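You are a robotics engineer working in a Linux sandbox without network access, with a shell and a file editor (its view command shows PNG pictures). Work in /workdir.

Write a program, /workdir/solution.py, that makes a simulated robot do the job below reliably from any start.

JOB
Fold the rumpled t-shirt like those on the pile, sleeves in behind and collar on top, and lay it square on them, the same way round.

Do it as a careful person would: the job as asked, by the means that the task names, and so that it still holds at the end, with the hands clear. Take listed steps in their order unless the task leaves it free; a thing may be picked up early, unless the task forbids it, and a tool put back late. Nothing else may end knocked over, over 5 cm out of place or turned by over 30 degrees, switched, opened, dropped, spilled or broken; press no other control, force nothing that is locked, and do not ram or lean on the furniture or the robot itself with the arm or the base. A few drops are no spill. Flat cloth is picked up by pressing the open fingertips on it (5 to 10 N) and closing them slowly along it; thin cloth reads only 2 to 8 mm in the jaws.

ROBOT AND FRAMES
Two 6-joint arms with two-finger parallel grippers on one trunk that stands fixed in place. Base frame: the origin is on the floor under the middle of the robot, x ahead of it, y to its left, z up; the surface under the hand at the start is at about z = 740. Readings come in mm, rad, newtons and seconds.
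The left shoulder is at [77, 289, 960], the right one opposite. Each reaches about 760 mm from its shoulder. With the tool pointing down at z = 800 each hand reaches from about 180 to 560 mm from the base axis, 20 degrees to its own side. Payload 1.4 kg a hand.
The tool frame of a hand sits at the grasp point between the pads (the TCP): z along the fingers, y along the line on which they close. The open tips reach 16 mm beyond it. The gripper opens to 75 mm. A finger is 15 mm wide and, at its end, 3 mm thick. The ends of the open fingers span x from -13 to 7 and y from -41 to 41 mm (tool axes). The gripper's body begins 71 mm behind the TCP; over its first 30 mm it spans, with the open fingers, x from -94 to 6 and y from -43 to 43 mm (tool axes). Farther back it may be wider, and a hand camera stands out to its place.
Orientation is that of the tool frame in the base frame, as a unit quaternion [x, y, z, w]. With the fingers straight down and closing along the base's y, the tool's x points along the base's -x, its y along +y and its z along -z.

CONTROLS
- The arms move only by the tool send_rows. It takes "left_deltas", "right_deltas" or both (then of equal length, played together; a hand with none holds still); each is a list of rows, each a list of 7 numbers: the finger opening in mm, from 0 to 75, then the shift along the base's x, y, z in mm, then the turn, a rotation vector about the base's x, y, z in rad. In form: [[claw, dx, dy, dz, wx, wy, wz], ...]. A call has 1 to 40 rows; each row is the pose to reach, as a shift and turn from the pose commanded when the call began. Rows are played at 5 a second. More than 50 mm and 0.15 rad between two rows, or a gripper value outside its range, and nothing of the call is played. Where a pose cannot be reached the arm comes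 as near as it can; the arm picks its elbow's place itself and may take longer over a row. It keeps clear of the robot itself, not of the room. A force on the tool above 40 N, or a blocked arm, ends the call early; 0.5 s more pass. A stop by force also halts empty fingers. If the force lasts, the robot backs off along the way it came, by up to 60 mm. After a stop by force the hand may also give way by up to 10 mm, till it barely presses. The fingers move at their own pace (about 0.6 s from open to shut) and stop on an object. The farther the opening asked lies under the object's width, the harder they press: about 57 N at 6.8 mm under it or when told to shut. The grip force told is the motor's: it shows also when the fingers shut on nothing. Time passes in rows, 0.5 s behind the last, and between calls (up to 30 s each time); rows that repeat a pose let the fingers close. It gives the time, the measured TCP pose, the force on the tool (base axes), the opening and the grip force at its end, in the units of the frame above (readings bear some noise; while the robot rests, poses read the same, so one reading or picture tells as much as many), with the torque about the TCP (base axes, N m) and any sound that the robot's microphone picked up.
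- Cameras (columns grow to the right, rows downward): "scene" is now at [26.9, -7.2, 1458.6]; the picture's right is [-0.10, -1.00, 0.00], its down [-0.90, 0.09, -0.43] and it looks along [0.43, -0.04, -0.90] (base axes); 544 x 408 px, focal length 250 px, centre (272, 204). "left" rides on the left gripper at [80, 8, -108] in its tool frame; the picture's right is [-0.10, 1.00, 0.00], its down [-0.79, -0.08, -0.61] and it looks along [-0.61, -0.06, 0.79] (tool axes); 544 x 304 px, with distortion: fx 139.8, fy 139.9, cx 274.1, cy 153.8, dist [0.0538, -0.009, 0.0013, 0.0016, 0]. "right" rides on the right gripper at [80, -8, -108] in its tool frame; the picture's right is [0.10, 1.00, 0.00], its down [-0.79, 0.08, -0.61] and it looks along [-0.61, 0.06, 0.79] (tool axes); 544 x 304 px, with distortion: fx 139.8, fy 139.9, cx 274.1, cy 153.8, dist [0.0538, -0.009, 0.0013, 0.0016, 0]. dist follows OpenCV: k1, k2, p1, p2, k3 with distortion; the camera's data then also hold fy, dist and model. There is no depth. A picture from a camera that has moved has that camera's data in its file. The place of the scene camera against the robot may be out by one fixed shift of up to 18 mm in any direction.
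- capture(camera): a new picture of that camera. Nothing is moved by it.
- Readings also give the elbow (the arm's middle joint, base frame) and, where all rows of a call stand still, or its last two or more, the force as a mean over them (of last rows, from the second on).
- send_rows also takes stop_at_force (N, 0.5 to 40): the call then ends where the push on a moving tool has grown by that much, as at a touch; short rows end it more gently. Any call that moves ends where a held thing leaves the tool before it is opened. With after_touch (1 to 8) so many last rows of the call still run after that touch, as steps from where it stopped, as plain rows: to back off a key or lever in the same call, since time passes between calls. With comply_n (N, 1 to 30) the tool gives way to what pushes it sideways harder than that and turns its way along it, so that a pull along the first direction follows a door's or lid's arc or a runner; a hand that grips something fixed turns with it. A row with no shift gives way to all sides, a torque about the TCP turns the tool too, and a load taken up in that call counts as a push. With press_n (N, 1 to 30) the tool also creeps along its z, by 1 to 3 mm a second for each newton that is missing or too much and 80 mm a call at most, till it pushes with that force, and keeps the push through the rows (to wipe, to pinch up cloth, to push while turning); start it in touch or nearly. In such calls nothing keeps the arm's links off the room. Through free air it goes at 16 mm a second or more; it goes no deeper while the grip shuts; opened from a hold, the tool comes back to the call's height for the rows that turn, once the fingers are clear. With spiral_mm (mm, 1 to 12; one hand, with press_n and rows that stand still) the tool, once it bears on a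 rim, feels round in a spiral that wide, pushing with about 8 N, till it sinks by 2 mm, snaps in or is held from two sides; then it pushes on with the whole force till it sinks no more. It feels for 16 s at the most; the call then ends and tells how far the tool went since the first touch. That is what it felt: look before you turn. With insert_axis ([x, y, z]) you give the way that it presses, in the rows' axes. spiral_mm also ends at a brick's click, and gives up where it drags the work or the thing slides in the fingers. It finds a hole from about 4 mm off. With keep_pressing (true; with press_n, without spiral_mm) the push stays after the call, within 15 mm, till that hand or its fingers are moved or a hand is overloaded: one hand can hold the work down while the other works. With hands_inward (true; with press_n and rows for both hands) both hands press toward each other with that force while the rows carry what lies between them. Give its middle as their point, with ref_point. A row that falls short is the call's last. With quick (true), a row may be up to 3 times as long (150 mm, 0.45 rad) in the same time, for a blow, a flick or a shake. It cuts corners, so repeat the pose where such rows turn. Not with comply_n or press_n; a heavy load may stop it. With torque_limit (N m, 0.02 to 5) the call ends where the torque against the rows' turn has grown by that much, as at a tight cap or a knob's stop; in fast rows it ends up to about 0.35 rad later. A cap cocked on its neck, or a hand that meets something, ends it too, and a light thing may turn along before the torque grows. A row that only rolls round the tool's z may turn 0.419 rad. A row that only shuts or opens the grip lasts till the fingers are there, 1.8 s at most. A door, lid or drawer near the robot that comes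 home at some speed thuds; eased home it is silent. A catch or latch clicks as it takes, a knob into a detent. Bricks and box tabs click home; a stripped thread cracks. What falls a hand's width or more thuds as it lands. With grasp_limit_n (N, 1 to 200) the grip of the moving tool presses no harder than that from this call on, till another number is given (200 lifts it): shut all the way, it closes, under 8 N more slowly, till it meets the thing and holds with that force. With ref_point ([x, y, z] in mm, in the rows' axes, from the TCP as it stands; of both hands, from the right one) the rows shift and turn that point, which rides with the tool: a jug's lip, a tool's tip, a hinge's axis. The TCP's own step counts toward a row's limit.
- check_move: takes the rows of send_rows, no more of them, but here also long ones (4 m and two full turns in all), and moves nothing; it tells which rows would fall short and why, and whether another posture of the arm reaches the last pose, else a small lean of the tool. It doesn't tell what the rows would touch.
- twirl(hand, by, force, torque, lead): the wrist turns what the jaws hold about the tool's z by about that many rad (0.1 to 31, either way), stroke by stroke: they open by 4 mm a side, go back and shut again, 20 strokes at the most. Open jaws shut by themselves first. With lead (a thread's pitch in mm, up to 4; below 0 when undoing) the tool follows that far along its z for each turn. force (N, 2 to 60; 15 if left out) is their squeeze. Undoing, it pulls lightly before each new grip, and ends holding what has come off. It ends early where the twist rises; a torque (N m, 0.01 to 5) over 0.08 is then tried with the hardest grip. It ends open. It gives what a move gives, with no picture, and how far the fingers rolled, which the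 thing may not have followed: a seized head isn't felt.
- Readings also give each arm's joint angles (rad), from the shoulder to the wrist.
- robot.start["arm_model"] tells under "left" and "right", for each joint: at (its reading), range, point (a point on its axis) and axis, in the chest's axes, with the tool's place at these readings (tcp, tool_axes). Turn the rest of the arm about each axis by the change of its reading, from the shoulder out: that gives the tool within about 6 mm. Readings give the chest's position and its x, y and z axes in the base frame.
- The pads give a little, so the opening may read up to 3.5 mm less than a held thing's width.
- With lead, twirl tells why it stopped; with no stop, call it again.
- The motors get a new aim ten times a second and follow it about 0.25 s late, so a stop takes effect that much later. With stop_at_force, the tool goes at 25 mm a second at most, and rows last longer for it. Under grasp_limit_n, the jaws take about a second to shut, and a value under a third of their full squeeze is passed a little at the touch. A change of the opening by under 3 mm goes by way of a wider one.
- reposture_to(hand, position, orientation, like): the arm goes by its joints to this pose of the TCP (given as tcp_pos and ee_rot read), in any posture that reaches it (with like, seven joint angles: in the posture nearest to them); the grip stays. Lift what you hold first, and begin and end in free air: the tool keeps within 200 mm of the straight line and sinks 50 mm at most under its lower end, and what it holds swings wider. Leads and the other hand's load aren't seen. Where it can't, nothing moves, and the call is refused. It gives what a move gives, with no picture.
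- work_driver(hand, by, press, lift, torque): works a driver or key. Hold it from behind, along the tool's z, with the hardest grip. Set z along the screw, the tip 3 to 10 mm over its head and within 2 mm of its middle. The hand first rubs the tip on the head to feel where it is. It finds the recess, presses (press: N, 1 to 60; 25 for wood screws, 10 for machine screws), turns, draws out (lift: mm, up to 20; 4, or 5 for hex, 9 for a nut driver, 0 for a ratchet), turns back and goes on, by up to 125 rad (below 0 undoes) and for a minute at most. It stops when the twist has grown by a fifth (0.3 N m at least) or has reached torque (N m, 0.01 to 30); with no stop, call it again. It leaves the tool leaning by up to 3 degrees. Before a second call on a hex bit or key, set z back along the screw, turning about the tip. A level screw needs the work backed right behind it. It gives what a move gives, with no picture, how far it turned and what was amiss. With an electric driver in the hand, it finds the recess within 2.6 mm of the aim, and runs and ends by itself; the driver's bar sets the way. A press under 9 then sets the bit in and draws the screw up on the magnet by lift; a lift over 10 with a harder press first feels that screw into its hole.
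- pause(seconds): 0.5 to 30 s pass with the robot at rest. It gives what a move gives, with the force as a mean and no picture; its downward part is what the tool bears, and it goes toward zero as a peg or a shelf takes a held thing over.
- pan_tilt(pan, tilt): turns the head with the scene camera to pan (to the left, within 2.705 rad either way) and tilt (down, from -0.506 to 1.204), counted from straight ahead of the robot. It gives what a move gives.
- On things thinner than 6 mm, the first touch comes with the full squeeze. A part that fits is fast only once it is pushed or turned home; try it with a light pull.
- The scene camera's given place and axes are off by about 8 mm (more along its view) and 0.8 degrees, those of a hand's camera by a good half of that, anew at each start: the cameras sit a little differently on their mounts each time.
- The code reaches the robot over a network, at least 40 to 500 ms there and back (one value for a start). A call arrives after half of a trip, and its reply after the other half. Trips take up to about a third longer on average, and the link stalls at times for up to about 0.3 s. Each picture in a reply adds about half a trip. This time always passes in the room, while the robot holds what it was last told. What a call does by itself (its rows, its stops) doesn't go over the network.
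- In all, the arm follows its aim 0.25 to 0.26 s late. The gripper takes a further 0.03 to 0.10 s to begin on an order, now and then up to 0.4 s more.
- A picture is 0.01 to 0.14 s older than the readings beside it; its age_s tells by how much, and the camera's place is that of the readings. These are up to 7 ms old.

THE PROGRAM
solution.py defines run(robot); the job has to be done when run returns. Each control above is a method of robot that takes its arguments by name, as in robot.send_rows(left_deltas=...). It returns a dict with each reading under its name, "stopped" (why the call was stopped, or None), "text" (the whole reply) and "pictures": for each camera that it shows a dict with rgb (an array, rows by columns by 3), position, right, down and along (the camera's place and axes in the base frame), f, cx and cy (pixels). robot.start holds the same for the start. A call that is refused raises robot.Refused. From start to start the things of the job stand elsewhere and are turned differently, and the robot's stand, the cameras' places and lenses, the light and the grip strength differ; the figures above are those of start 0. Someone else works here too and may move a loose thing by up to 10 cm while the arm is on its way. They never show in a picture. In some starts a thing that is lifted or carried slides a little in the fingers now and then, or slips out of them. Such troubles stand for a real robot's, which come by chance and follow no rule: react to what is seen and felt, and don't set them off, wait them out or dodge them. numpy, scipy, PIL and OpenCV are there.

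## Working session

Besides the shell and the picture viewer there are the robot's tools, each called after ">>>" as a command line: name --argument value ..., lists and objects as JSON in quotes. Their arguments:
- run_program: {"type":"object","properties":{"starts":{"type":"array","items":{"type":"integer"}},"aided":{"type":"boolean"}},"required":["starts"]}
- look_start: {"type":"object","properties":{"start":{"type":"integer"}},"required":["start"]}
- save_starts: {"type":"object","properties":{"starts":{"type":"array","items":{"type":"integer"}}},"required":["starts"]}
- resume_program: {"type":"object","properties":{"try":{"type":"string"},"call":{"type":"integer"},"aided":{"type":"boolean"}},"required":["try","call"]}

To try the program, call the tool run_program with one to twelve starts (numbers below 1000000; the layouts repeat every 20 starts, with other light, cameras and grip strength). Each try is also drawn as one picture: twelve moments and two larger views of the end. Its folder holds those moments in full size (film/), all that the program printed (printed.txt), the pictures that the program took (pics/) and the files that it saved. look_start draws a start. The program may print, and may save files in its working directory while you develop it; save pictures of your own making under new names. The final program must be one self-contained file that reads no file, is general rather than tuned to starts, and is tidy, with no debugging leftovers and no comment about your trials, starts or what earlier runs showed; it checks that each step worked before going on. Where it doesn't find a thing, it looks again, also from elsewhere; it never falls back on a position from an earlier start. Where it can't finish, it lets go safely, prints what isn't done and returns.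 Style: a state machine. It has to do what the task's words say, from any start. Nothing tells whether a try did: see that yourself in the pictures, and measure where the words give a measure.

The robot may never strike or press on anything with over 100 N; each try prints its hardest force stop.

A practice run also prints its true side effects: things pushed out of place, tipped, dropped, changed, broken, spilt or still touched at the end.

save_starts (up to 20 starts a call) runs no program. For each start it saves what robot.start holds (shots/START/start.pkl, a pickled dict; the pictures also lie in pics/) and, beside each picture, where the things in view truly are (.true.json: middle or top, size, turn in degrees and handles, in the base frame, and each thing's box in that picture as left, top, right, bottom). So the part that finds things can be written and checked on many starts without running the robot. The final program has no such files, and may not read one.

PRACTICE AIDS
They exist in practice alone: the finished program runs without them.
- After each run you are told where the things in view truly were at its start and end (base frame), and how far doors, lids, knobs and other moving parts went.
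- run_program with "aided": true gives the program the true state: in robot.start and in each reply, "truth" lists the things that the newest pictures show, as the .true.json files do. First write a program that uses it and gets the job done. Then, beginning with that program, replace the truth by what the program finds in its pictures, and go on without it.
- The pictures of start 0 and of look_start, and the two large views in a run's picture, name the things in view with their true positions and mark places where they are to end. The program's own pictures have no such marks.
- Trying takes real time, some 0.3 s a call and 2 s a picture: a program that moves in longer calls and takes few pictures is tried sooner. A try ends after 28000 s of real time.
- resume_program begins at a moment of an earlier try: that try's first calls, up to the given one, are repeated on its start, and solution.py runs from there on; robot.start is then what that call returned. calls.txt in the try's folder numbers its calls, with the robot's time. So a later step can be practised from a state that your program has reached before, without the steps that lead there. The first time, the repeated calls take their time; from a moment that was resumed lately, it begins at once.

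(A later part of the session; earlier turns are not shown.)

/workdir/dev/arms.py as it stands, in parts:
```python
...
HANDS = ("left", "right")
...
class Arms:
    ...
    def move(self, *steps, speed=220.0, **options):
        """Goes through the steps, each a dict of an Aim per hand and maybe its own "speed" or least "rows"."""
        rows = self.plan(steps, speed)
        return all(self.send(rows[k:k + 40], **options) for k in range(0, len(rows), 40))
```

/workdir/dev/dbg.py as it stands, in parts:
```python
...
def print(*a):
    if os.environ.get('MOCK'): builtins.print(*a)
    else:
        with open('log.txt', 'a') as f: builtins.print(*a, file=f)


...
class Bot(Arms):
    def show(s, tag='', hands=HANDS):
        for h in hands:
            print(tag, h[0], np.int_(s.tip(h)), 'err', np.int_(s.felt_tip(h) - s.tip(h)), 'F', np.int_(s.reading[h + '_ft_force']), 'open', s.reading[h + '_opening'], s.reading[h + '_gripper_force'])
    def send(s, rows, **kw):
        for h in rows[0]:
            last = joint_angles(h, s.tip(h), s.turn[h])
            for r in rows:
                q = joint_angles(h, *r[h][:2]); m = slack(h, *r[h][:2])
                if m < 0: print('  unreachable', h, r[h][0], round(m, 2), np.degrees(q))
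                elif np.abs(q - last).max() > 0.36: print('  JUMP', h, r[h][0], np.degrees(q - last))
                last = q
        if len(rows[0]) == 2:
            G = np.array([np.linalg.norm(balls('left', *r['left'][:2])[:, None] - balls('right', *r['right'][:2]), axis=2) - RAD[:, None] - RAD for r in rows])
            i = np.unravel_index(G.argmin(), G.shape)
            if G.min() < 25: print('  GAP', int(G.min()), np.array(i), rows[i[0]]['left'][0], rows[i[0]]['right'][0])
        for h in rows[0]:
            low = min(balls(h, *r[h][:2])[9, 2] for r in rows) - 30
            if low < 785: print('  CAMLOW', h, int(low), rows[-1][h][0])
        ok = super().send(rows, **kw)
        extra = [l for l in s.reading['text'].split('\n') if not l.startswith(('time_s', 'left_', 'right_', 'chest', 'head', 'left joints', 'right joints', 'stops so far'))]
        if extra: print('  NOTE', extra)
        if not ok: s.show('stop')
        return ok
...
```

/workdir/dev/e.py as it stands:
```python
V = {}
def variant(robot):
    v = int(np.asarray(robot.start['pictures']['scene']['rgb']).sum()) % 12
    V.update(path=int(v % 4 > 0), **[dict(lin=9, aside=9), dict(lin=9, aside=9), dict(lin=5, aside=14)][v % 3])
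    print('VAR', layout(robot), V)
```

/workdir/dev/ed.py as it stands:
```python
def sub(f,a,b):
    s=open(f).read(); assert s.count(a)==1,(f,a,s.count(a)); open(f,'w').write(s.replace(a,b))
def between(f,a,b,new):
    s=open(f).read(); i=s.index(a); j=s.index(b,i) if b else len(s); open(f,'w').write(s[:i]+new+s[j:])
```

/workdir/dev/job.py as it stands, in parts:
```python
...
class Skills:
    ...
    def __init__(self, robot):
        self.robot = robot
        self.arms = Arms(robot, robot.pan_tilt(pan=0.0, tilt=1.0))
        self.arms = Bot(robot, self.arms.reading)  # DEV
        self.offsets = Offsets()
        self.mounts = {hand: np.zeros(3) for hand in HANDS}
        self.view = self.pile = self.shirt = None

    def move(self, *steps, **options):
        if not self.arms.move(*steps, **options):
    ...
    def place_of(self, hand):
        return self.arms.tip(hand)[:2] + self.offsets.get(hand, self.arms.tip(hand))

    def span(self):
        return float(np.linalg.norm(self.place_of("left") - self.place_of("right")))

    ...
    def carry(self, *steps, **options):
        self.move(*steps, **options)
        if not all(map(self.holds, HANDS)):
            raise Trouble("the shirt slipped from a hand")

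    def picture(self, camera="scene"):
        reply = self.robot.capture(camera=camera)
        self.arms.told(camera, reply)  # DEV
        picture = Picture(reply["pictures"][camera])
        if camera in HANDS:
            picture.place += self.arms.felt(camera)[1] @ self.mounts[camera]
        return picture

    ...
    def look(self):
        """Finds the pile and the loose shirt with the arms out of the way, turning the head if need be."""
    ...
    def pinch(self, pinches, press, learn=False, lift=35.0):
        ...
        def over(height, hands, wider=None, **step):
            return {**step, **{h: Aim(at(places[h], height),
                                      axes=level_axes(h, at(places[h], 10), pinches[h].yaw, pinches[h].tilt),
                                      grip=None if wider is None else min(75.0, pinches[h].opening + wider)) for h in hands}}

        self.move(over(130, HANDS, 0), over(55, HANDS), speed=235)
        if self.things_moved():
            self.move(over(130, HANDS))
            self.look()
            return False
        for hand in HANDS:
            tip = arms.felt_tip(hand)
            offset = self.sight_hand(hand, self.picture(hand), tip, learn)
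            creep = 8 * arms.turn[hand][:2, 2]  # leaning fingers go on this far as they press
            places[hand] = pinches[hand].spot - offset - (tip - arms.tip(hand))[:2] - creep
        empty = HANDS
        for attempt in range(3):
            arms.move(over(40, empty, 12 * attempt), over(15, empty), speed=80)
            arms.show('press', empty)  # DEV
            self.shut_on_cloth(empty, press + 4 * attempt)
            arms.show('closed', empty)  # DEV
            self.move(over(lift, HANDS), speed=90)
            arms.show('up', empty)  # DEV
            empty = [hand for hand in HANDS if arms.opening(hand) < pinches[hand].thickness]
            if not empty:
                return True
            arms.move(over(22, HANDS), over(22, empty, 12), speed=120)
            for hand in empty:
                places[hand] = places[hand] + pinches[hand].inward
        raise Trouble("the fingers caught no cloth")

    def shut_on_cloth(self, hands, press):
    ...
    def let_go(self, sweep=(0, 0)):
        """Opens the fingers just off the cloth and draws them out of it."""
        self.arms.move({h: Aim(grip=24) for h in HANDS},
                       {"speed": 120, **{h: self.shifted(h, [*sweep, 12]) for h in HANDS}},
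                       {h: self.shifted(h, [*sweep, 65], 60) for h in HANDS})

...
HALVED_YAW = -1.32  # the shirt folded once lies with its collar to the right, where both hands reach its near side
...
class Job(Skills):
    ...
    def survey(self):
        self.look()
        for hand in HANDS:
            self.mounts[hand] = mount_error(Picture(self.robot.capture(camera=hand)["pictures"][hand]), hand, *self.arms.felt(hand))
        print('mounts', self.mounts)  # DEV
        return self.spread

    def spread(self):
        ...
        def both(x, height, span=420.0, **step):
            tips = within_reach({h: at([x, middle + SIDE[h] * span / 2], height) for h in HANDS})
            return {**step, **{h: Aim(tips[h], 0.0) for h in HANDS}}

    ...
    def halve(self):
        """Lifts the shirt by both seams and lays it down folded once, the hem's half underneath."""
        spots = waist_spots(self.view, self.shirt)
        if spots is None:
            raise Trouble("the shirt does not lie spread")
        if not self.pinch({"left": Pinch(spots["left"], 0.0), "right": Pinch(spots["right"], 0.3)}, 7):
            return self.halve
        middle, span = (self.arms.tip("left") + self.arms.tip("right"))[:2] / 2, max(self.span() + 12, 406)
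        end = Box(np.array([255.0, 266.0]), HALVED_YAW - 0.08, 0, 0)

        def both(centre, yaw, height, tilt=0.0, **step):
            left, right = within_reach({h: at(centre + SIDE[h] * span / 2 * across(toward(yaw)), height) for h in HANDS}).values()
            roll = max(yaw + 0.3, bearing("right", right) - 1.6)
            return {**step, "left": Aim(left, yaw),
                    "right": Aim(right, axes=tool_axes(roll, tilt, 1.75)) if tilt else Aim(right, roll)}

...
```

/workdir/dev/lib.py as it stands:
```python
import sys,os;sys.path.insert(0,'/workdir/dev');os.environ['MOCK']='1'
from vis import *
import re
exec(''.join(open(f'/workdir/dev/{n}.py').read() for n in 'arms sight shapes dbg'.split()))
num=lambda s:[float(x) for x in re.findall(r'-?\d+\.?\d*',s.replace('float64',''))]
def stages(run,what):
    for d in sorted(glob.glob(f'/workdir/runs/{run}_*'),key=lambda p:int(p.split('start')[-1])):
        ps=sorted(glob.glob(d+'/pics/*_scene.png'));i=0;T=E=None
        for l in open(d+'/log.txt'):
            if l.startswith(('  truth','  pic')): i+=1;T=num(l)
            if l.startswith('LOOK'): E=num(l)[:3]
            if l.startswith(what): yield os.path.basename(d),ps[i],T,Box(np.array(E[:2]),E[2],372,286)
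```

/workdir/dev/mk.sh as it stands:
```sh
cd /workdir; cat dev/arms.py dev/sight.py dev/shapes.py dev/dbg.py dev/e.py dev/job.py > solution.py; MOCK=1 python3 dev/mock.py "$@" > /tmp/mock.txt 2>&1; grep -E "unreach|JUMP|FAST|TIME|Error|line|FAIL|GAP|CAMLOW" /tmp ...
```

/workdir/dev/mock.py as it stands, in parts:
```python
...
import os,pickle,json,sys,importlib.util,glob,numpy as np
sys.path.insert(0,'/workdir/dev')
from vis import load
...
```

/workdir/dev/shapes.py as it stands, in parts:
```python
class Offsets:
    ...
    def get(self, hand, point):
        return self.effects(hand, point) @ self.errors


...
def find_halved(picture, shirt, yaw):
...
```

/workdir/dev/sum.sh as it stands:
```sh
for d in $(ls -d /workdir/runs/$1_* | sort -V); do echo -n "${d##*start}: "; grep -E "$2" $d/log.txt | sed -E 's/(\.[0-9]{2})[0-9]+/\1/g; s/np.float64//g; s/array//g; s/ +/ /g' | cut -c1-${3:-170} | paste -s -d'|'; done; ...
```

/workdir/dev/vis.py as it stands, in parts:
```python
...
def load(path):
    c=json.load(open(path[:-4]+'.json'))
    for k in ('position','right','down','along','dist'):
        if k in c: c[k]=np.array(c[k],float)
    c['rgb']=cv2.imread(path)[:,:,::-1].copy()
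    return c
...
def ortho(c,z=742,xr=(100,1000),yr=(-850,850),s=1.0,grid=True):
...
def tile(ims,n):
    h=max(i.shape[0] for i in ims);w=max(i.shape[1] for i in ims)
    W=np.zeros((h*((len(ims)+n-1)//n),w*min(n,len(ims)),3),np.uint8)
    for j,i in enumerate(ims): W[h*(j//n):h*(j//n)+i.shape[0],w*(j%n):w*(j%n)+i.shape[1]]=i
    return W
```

View /workdir/view/a.png

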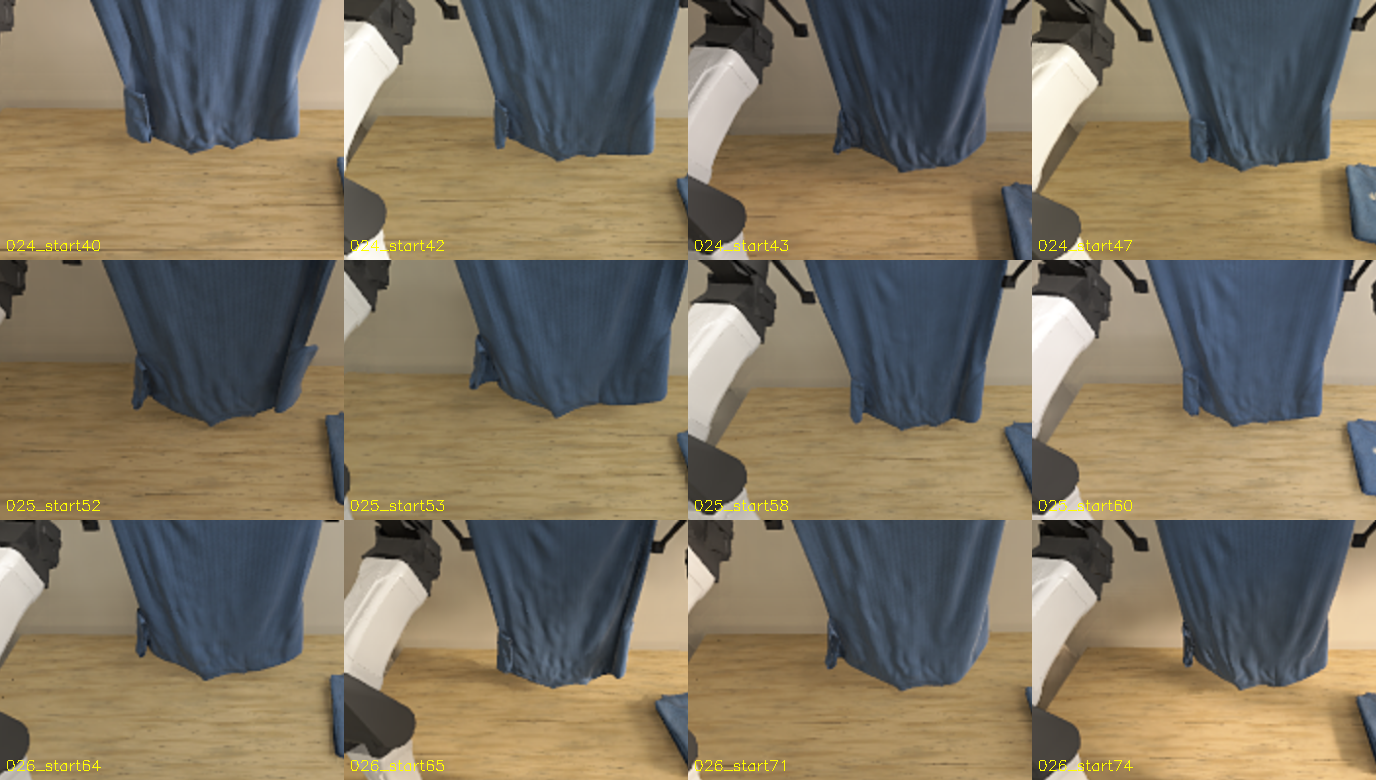

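```bash
cd /workdir && cp dev/job.py dev/job026.py && cat > /tmp/p.py <<'EOF'
import sys;sys.path.insert(0,'/workdir/dev')
from ed import *
J='/workdir/dev/job.py';A='/workdir/dev/arms.py';S='/workdir/dev/shapes.py'
sub(J,"""            self.move(over(lift, HANDS), speed=90)
""","""            for hand in empty:
                self.caught[hand] = self.place_of(hand)
            self.move(over(lift, HANDS), speed=90)
""")
sub(J,"        self.view = self.pile = self.shirt = None\n","        self.view = self.pile = self.shirt = None\n        self.caught = {}  # where each hand stood when its fingers had shut on the cloth\n")
sub(J,"max(self.span() + 12, 406)","np.linalg.norm(self.caught['left'] - self.caught['right']) + V['taut']")
sub(J,"""        self.look()
        return self.fetch_pile
""","""        self.look()
        if V.get('stop'): find_halved(self.view, self.shirt, HALVED_YAW); return None  # DEV
        return self.fetch_pile
""")
sub(J,"""        print('mounts', self.mounts)  # DEV
""","""        print('mounts', self.mounts)  # DEV
        if self.robot.start['time_s'] > 5: return self.halve  # DEV
""")
open('/workdir/dev/e.py','w').write('''V = {}
def variant(robot):
    v = int(np.asarray(robot.start['left_tcp_pos']).sum() * 10) % 12
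    V.update(path=0, lin=9, aside=9, taut=6, stop=1)
    print('VAR', 0, V)
''')
EOF
python3 /tmp/p.py && sh dev/mk.sh 16; for d in 024_start42 024_start43 025_start57 025_start58 025_start61 026_start65 026_start66 026_start68; do echo -n "$d: "; awk '{printf "%s%s ", $1, substr($4,1,1)}' runs/$d/calls.txt | cut -c1-140; done
```

```text
  CAMLOW left 762 [668.7  85.8 755. ]
  CAMLOW left 772 [668.7  85.8 775. ]
  GAP 16 [3 1 9] [655.2 355.8 827. ] [255. 266. 827.]
TIME 57.0
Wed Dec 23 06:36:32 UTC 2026
024_start42: 1p 2s 3c 4c 5c 6s 7c 8c 9c 10s 11s 12s 13s 14s 15s 16c 17c 18s 19s 20c 21s 22c 23c 24c 25s 26s 27s 28s 29s 30s 31s 32s 33s 34c 35s 36s 37s 3
024_start43: 1p 2s 3c 4c 5c 6s 7c 8c 9c 10s 11s 12s 13s 14s 15s 16c 17c 18s 19s 20c 21s 22c 23c 24c 25s 26s 27s 28s 29s 30s 31s 32s 33s 34c 35s 36s 37s 3
025_start57: 1p 2s 3c 4c 5c 6s 7c 8c 9c 10s 11s 12s 13s 14s 15s 16c 17c 18s 19s 20c 21s 22c 23c 24c 25s 26s 27s 28s 29s 30s 31s 32s 33s 34c 35s 36s 37s 3
025_start58: 1p 2s 3c 4c 5c 6s 7c 8c 9c 10s 11s 12s 13s 14s 15s 16c 17c 18s 19s 20c 21s 22c 23c 24c 25s 26s 27s 28s 29s 30s 31s 32s 33s 34c 35s 36s 37s 3
025_start61: 1p 2s 3c 4c 5c 6s 7c 8c 9c 10s 11s 12s 13s 14s 15s 16c 17c 18s 19s 20c 21s 22c 23c 24c 25s 26s 27s 28s 29s 30s 31s 32s 33s 34c 35s 36s 37s 3
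026_start65: 1p 2s 3c 4c 5c 6s 7c 8c 9c 10s 11p 12s 13s 14s 15s 16s 17c 18c 19s 20s 21c 22s 23c 24c 25c 26s 27s 28s 29s 30s 31s 32s 33s 34s 35c 36s 37s 3
026_start66: 1p 2s 3c 4c 5c 6s 7c 8c 9c 10s 11p 12s 13s 14s 15s 16s 17s 18s 19s 20s 21c 22c 23s 24s 25c 26s 27c 28c 29c 30s 31s 32s 33s 34s 35s 36s 37s 3
026_start68: 1p 2s 3c 4c 5c 6s 7c 8c 9c 10s 11s 12s 13s 14s 15s 16c 17c 18s 19s 20c 21s 22c 23c 24c 25s 26s 27s 28s 29s 30s 31s 32s 33s 34c 35s 36s 37s 3
```

```bash
cd /workdir && sed -n 9,16p runs/026_start65/calls.txt; sed -n 9,18p runs/026_start66/calls.txt; grep -c pause runs/02[456]_*/calls.txt | grep -v ":0"; grep -vE "PILE|truth" runs/026_start66/log.txt | head -30 | cut -c1-150; grep -vE "PILE|truth" runs/026_start65/log.txt | head -20 | cut -c1-150
```

```text
9 10.2 s capture
10 11.9 s send_rows
11 27.3 s pause
12 33.0 s send_rows
13 34.1 s send_rows
14 39.4 s send_rows
15 47.0 s send_rows
16 48.7 s send_rows
9 8.9 s capture
10 10.3 s send_rows
11 24.2 s pause
12 25.0 s send_rows
13 26.3 s send_rows
14 27.7 s send_rows
15 29.1 s send_rows
16 38.9 s send_rows
17 39.9 s send_rows
18 45.1 s send_rows
runs/026_start65/calls.txt:1
runs/026_start66/calls.txt:1
runs/026_start71/calls.txt:1
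runs/026_start72/calls.txt:1
runs/026_start74/calls.txt:1
VAR 11 {'path': 1, 'lin': 9, 'aside': 9}
LOOK [ 427.  -522.1] 0.01 t 3.8
mounts {'left': array([-1.5,  1. , -1.5]), 'right': array([-0.5,  3.5, -2. ])}
  moved 0.0
  reg l [0. 0.] [9.9 6.2] 1.0
  reg r [7.6 5. ] [5.1 1.3] 1.0
press l [596  79 755] err [-1  0  3] F [-2  0  1] open 59.8 0.0
press r [ 543 -276  755] err [0 0 3] F [0 0 2] open 59.8 0.1
stop l [604  72 747] err [0 0 0] F [-2  0  3] open 0.0 12.3
stop r [ 544 -277  742] err [0 0 0] F [0 0 3] open 3.5 46.7
closed l [604  72 747] err [0 0 0] F [-1  0  3] open 0.0 12.1
closed r [ 544 -277  742] err [0 0 0] F [0 0 2] open 3.5 47.3
up l [596  79 775] err [ 1  0 -2] F [-3  1 -1] open 0.0 11.5
up r [ 543 -276  775] err [-1  0 -5] F [ 1  0 -3] open 3.5 47.4
press l [588  74 755] err [-2  1  0] F [0 0 1] open 71.8 0.0
closed l [593  65 744] err [0 0 0] F [-6  2 12] open 2.4 36.7
up l [588  74 775] err [ -3   4 -16] F [ 3 -1 -2] open 2.4 36.9
LOOK [ 427.  -522.2] 0.01 t 57.4
  reg l [7.7 5. ] [15.1  7.8] 0.99
  reg r [7.7 2.5] [ 5.3 -0.4] 1.0
waist [268.1   3. ] 0.02 2.0 {'left': 234.0, 'right': 209.0} 259 [419.9  10.7]
  moved 0.0
  reg l [11.7  6.7] [8.4 8. ] 1.0
  reg r [5.9 1.4] [-0.7 -6.7] 1.0
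press l [524 198 755] err [-7 11 -9] F [-3  2  1] open 59.8 0.0
press r [ 530 -168  755] err [-1 -3  2] F [0 0 0] open 60.2 0.1
closed l [516 204 741] err [0 0 0] F [-4  0  8] open 3.5 57.0
closed r [ 526 -164  740] err [0 0 0] F [ 6  1 10] open 6.6 6.2
up l [524 198 775] err [ 2  3 -9] F [ 7 -1 -2] open 3.5 56.8
up r [ 530 -168  775] err [ 2 -1 -9] F [ 6  2 -2] open 3.1 56.8
VAR 0 {'path': 0, 'lin': 5, 'aside': 14}
LOOK [ 464.3 -538.3] 0.22 t 4.0
mounts {'left': array([ 5.5, -2. ,  1. ]), 'right': array([  3.,  -1., -10.])}
  moved 0.0
  reg l [0. 0.] [ 2.8 -4.2] 1.0
  reg r [ 2.2 -3.5] [ 4.1 -2.2] 1.0
press l [621  83 755] err [-2  1  3] F [0 0 1] open 60.1 0.1
press r [ 564 -277  755] err [-1  0  3] F [ 0 -1  1] open 60.1 0.0
stop l [634  70 748] err [0 0 0] F [ 5 -2  3] open 13.7 0.1
stop r [ 564 -272  743] err [0 0 0] F [0 0 2] open 15.3 0.0
  CAMLOW left 773 [634.1  70.  748.4]
closed l [634  69 748] err [0 0 0] F [ 5 -2  1] open 3.8 8.1
closed r [ 564 -272  743] err [0 0 0] F [1 0 3] open 3.0 59.7
up l [621  83 775] err [ 0 -1 -4] F [ 8 -3 -1] open 3.8 7.9
up r [ 564 -277  775] err [ 1  3 -6] F [ 0  0 -1] open 3.0 60.4
LOOK [ 464.3 -538.3] 0.22 t 53.1
  reg l [ 2.9 -3.6] [7.2 6. ] 1.0
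  reg r [4.8 0.1] [  6.7 -13.4] 1.0
waist [267.7   4. ] 0.01 0.8 {'left': 216.0, 'right': 226.0} 260 [420.8 -22.1]
  moved 0.0
```

```bash
cd /workdir && ls runs/026_start65; cat runs/026_start65/printed.txt | head; for k in 71 72 74; do grep -B2 -A1 pause runs/026_start$k/calls.txt; grep -B3 -A1 "^stop l" runs/026_start$k/log.txt | cut -c1-150; done; sed -i "s/        if not ok: s.show('stop')/        if not ok: print('  NOTE', s.reading['stopped']); s.show('stop')/" dev/dbg.py; sh dev/mk.sh 16 | tail -1
```

```text
calls.txt
film
film.png
log.txt
pics
printed.txt
solution.py
44 92.9 s capture
45 95.0 s send_rows
46 106.5 s pause
47 107.4 s send_rows
  reg r [4.1 8.9] [ 3.1 11.9] 1.0
press l [341 287 755] err [ 0  1 -5] F [-1  0 11] open 65.3 0.0
press r [373  51 755] err [ 2 -3 -4] F [0 0 2] open 74.7 0.1
stop l [349 284 749] err [0 0 0] F [0 1 5] open 7.7 18.2
stop r [375  57 746] err [0 0 0] F [ 0 -1  3] open 5.8 45.3
9 10.0 s capture
10 11.6 s send_rows
11 26.4 s pause
12 32.1 s send_rows
press l [687 110 755] err [-1  1  3] F [0 0 2] open 60.2 0.1
press r [ 610 -245  755] err [-4  0  2] F [0 0 1] open 60.2 0.1
  CAMLOW left 755 [687.7 110.1 755. ]
stop l [705 100 753] err [0 0 0] F [-2  0  3] open 30.1 0.1
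stop r [ 613 -242  744] err [0 0 0] F [-1  0  4] open 30.4 0.2
24 52.3 s capture
25 54.3 s send_rows
26 69.6 s pause
27 70.8 s send_rows
  reg r [-4.4 -8.7] [ -3.5 -11.3] 1.0
press l [529 185 755] err [-13   9 -10] F [0 0 2] open 59.8 0.1
press r [ 533 -193  755] err [ 0 -4 -3] F [0 0 1] open 60.1 0.1
stop l [515 186 741] err [0 0 0] F [0 0 3] open 4.6 9.5
stop r [ 532 -192  742] err [0 0 0] F [0 0 3] open 4.3 6.6
--
press l [321 298 755] err [-2  1 -1] F [ 0 -1  2] open 66.3 0.1
press r [372  42 755] err [-1 -3  1] F [0 0 2] open 74.7 0.1
  NOTE ['stopped in row 12 (left hand): the held thing left the tool; the commanded pose is now the measured one']
stop l [322 297 744] err [0 0 0] F [0 1 4] open 49.7 0.1
stop r [371  46 745] err [0 0 0] F [1 0 3] open 58.9 0.4
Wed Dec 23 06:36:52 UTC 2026
```

>>> resume_program --try "024_start42" --call 19 --aided true

```text
start 42: the program ran to its end; ended at 101 s after 19 calls; force stops 0; side effects: none; picture: runs/027_start42/film.png
truly, at the start (base frame, mm): blue t-shirt middle [424.0, 10.0, 753.0], its own corners (two of the hem, then the upper outer ends) [[649.0, 134.0, 742.0], [603.0, -302.0, 742.0], [262.0, -78.0, 741.0], [314.0, -74.0, 751.0]], the middle of its top edge [308.0, 173.0, 747.0], 46% lying open; folded blue t-shirt middle [437.0, -541.0, 769.0], turned -85.0 degrees; folded blue t-shirt middle [442.0, -544.0, 749.0], turned -88.0 degrees
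truly, at the end (base frame, mm): blue t-shirt middle [462.0, 169.0, 750.0], its own corners (two of the hem, then the upper outer ends) [[641.0, 166.0, 742.0], [273.0, -3.0, 747.0], [317.0, 44.0, 746.0], [662.0, 187.0, 741.0]], the middle of its top edge [507.0, -18.0, 742.0], 45% lying open; folded blue t-shirt middle [437.0, -541.0, 769.0], turned -85.0 degrees; folded blue t-shirt middle [442.0, -544.0, 749.0], turned -88.0 degrees
```

>>> resume_program --try "026_start65" --call 20 --aided true

```text
start 65: the program ran to its end; ended at 38 s after 6 calls; force stops 0; side effects: none; picture: runs/028_start65/film.png
truly, at the start (base frame, mm): blue t-shirt middle [402.0, 6.0, 753.0], its own corners (two of the hem, then the upper outer ends) [[633.0, 118.0, 742.0], [564.0, -315.0, 742.0], [235.0, -73.0, 741.0], [288.0, -72.0, 751.0]], the middle of its top edge [294.0, 175.0, 747.0], 46% lying open
truly, at the end (base frame, mm): blue t-shirt middle [402.0, 6.0, 753.0], its own corners (two of the hem, then the upper outer ends) [[633.0, 118.0, 742.0], [564.0, -315.0, 742.0], [235.0, -73.0, 741.0], [288.0, -72.0, 751.0]], the middle of its top edge [294.0, 175.0, 747.0], 46% lying open; folded blue t-shirt middle [463.0, -537.0, 769.0], turned -76.0 degrees; folded blue t-shirt middle [468.0, -541.0, 749.0], turned -78.0 degrees
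```

>>> resume_program --try "025_start58" --call 19 --aided true

```text
start 58: the program ran to its end; ended at 93 s after 19 calls; force stops 0; side effects: none; picture: runs/029_start58/film.png
truly, at the start (base frame, mm): blue t-shirt middle [441.0, 12.0, 753.0], its own corners (two of the hem, then the upper outer ends) [[676.0, 114.0, 742.0], [590.0, -316.0, 742.0], [271.0, -61.0, 741.0], [323.0, -62.0, 751.0]], the middle of its top edge [340.0, 184.0, 747.0], 46% lying open
truly, at the end (base frame, mm): blue t-shirt middle [463.0, 184.0, 751.0], its own corners (two of the hem, then the upper outer ends) [[650.0, 109.0, 742.0], [262.0, -3.0, 746.0], [333.0, 40.0, 755.0], [644.0, 265.0, 741.0]], the middle of its top edge [546.0, 19.0, 742.0], 42% lying open; folded blue t-shirt middle [501.0, -540.0, 769.0], turned -83.0 degrees; folded blue t-shirt middle [506.0, -540.0, 749.0], turned -85.0 degrees
```

>>> resume_program --try "025_start57" --call 19 --aided true

```text
start 57: the program ran to its end; ended at 98 s after 19 calls; force stops 0; side effects: none; picture: runs/030_start57/film.png
truly, at the start (base frame, mm): blue t-shirt middle [453.0, 25.0, 753.0], its own corners (two of the hem, then the upper outer ends) [[698.0, 103.0, 742.0], [569.0, -316.0, 742.0], [277.0, -30.0, 741.0], [329.0, -37.0, 751.0]], the middle of its top edge [370.0, 207.0, 747.0], 46% lying open; folded blue t-shirt middle [422.0, -514.0, 769.0], turned -89.0 degrees; folded blue t-shirt middle [428.0, -522.0, 749.0], turned -92.0 degrees
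truly, at the end (base frame, mm): blue t-shirt middle [490.0, 189.0, 750.0], its own corners (two of the hem, then the upper outer ends) [[714.0, 122.0, 742.0], [283.0, 11.0, 742.0], [331.0, 39.0, 760.0], [678.0, 256.0, 741.0]], the middle of its top edge [567.0, 16.0, 742.0], 45% lying open; folded blue t-shirt middle [422.0, -514.0, 769.0], turned -89.0 degrees; folded blue t-shirt middle [428.0, -522.0, 749.0], turned -92.0 degrees
```

```bash
cd /workdir; ls -t runs | head -5; for r in 027 028 029 030; do sh dev/sum.sh $r "^waist|^closed|^hang|^halved|FAIL|NOTE" 130; done
```

```text
030_start57
029_start58
028_start65
027_start42
026_start66
42: waist [258.5 5. ] -0.01 2.7 {'left': 217.0, 'right': 222.0} 273 [439.4 -25.6]|closed l [537 185 741] err [0 0 0] F [ 4 -1 10] open 3.0 52.4|closed r [ 517 -177 741] err [0 0 0] F [-8 0 7] open 3.7 52.2|hang l [ 645 -97 1180] err [ -4 1 -11] F [-7 2 0] open 3.0 52.1|hang r [ 294 -214 1180] err [ 8 -4 -2] F [ 2 1 -1] open 3.7 52.5|hang span 369.35|halved [431.2 326.4] -1.32 stray 1.1 print 166 collar [377.2 -6. ] 0.0 3.9 chest 210 seams [229.0, 219.0]
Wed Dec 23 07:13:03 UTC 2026
65: waist [252.8 21. ] 0.3 35.4 {'left': 0.0, 'right': 0.0} 263 None|FAIL halve the shirt does not lie spread
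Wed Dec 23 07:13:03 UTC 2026
58: waist [268.5 -13. ] 0.04 3.0 {'left': 210.0, 'right': 233.0} 275 [442.5 -16.4]|closed l [537 180 741] err [0 0 0] F [ 2 -3 9] open 6.7 6.8|closed r [ 529 -170 741] err [0 0 0] F [3 2 8] open 6.7 7.0|hang l [ 633 -101 1180] err [ -2 6 -13] F [-7 3 -2] open 3.4 56.0|hang r [ 294 -214 1180] err [ 5 -4 -4] F [2 0 0] open 3.6 56.1|hang span 357.04|halved [457. 326.1] -1.3 stray 1.9 print 139 collar [359.4 22. ] -0.22 6.0 chest 219 seams [222.0, 249.0]
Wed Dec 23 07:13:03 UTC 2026
57: waist [250.4 -10. ] 0.05 1.6 {'left': 200.0, 'right': 248.0} 255 [413.9 -19.8]|closed l [503 173 740] err [0 0 0] F [-4 -1 8] open 4.3 60.4|closed r [ 509 -202 740] err [0 0 0] F [0 0 9] open 3.3 59.7|hang l [ 657 -93 1180] err [ -1 4 -10] F [-6 2 -1] open 4.2 59.9|hang r [ 294 -214 1180] err [ 9 -4 -1] F [ 3 0 -3] open 3.1 60.2|hang span 382.30|halved [460.1 340.1] -1.31 stray 1.2 print 154 collar [365.3 24. ] -0.11 4.1 chest 210 seams [198.0, 262.0]
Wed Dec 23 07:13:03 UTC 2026
```

```bash
cd /workdir && python3 - <<'EOF'
import sys;sys.path.insert(0,'/workdir/dev')
from lib import *
ims=[]
for run,k in (('024',42),('024',43),('025',58),('025',57),('027',42),('026',65),('029',58),('030',57)):
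    for n,p,T,B in stages(run,'halved'):
        if n.endswith(str(k)):
            im=ortho(load(p),z=745,xr=(150,850),yr=(-200,500),s=0.55);cv2.putText(im,n,(30,370),0,0.5,(0,255,255));ims.append(im)
cv2.imwrite('/workdir/view/a.png',tile(ims,4))
EOF
```

```text
Traceback (most recent call last):
  File "<stdin>", line 5, in <module>
  File "/workdir/dev/lib.py", line 12, in stages
    if l.startswith(what): yield os.path.basename(d),ps[i],T,Box(np.array(E[:2]),E[2],372,286)
                                                     ~~^^^
IndexError: list index out of range
```

View /workdir/view/a.png

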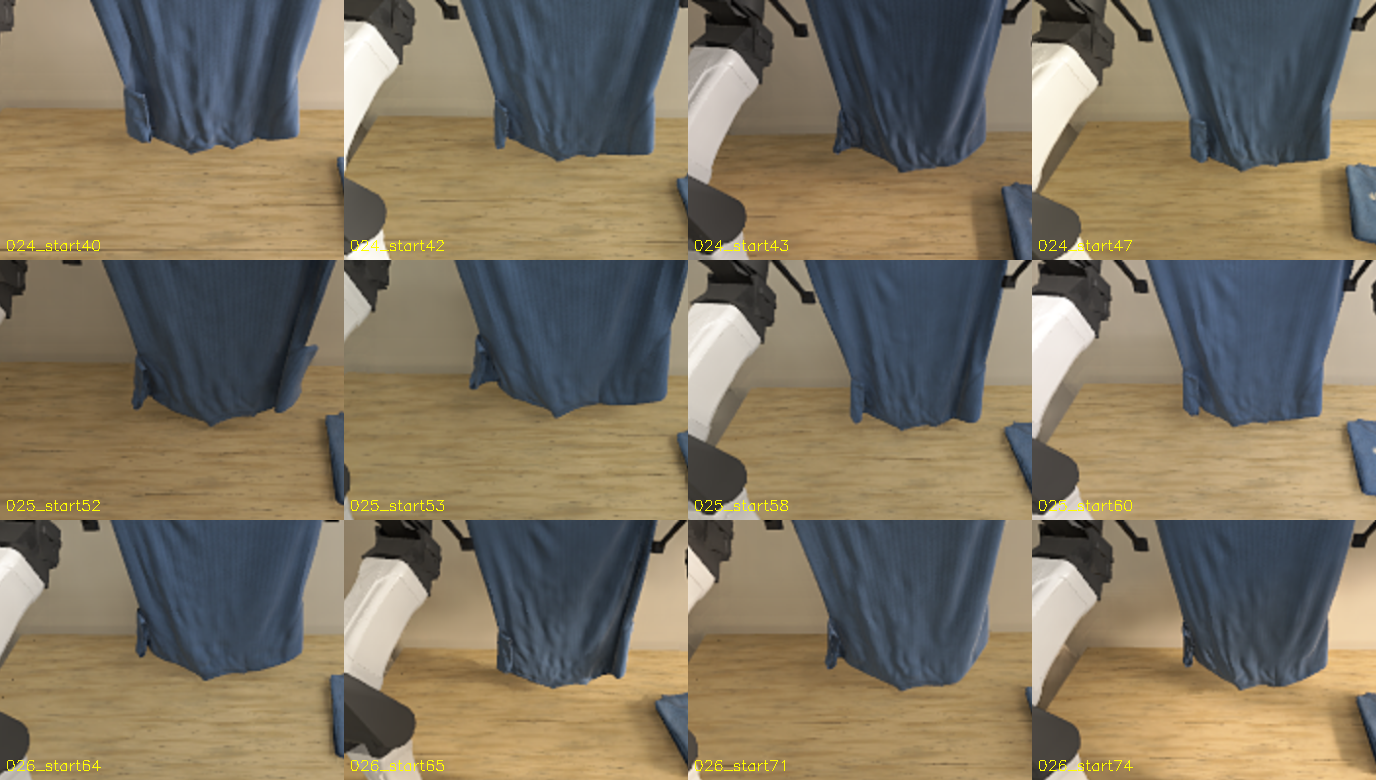

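```bash
cd /workdir && sed -i 's/yield os.path.basename(d),ps\[i\]/yield os.path.basename(d),ps[min(i,len(ps)-1)]/' dev/lib.py && python3 - <<'EOF'
import sys;sys.path.insert(0,'/workdir/dev')
from lib import *
ims=[]
for run,k in (('024',42),('024',43),('025',58),('025',57),('027',42),('026',65),('029',58),('030',57)):
    for n,p,T,B in stages(run,'halved'):
        if n.endswith(str(k)):
            im=ortho(load(p),z=745,xr=(150,850),yr=(-200,500),s=0.55);cv2.putText(im,n,(30,370),0,0.5,(0,255,255));ims.append(im)
cv2.imwrite('/workdir/view/b.png',tile(ims,4))
EOF
```

```text
(no output)
```

View /workdir/view/b.png

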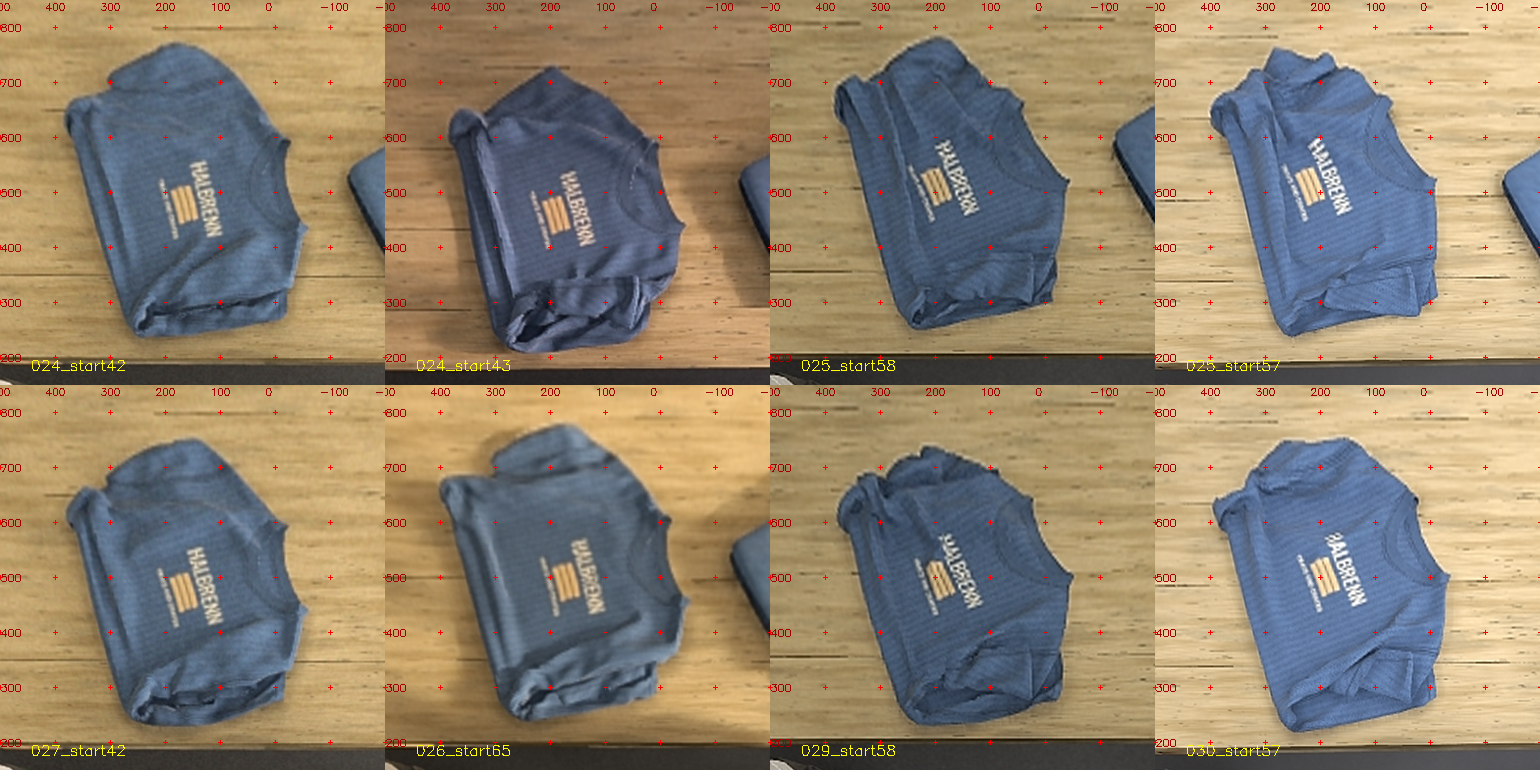

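```bash
cd /workdir && cp dev/job.py dev/job030.py && cat > /tmp/p.py <<'EOF'
import sys;sys.path.insert(0,'/workdir/dev')
from ed import *
J='/workdir/dev/job.py';A='/workdir/dev/arms.py';S='/workdir/dev/shapes.py'
between(J,"        self.carry(both(560, 250, 400), both(540, 500)","        self.let_go()\n        sights","""        for n, kind in enumerate(V['lays']):
            w = dict(wide=446, narrow=390).get(kind, 420)
            self.carry(both(560 if n == 0 else 450, 250, 400), both(540, 500), both(560, 725, w), both(630, 720, w, speed=150))
            if kind == 'shake':
                self.carry(both(630, 720, 300), both(630, 720, 440), both(630, 720, 300), both(630, 720, 440), both(630, 720, 425), {"rows": 6}, speed=235)
            self.arms.show('top ' + kind)
            self.picture()
            if kind == 'low':
                self.carry(both(710, 630), both(760, 530), both(790, 380), both(690, 360), both(500, 280), both(370, 140),
                           both(300, 45), both(285, 22, speed=120), speed=210)
            elif kind == 'close':
                self.carry(both(660, 630), both(670, 530), both(670, 400), both(600, 370), both(470, 280), both(370, 140),
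                           both(300, 45), both(285, 22, speed=120), speed=210)
            else:
                self.carry(both(710, 630, w), both(760, 530, w), both(780, 475, w), both(690, 440, w), both(500, 300, w), both(370, 140, w),
                           both(300, 45, w), both(285, 22, w, speed=120), speed=210)
            self.picture()
            print('LAY', kind)
        return None
""")
open('/workdir/dev/e.py','w').write('''V = {}
def variant(robot):
    rng = np.random.default_rng(int(np.asarray(robot.start['pictures']['scene']['rgb']).sum()))
    K = ['wide', 'narrow', 'shake', 'low', 'close', 'base']
    first = K[rng.integers(5)]
    V.update(path=0, lin=9, aside=9, taut=20, stop=1, lays=[first] + [str(k) for k in rng.permutation(K)[:3]])
    print('VAR', 0, V)
''')
EOF
python3 /tmp/p.py && sh dev/mk.sh 16 17 0 1
```

```text
  CAMLOW left 762 [668.7  85.8 755. ]
  CAMLOW left 772 [668.7  85.8 775. ]
TIME 63.900000000000006
  CAMLOW left 747 [691.8  65.9 755. ]
  CAMLOW left 757 [691.8  65.9 775. ]
TIME 62.7
  CAMLOW left 760 [675.2  89.9 755. ]
  CAMLOW left 770 [675.2  89.9 775. ]
TIME 61.900000000000006
  CAMLOW left 753 [681.7  83.7 755. ]
  CAMLOW left 763 [681.7  83.7 775. ]
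TIME 70.7
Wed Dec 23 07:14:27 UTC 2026
```

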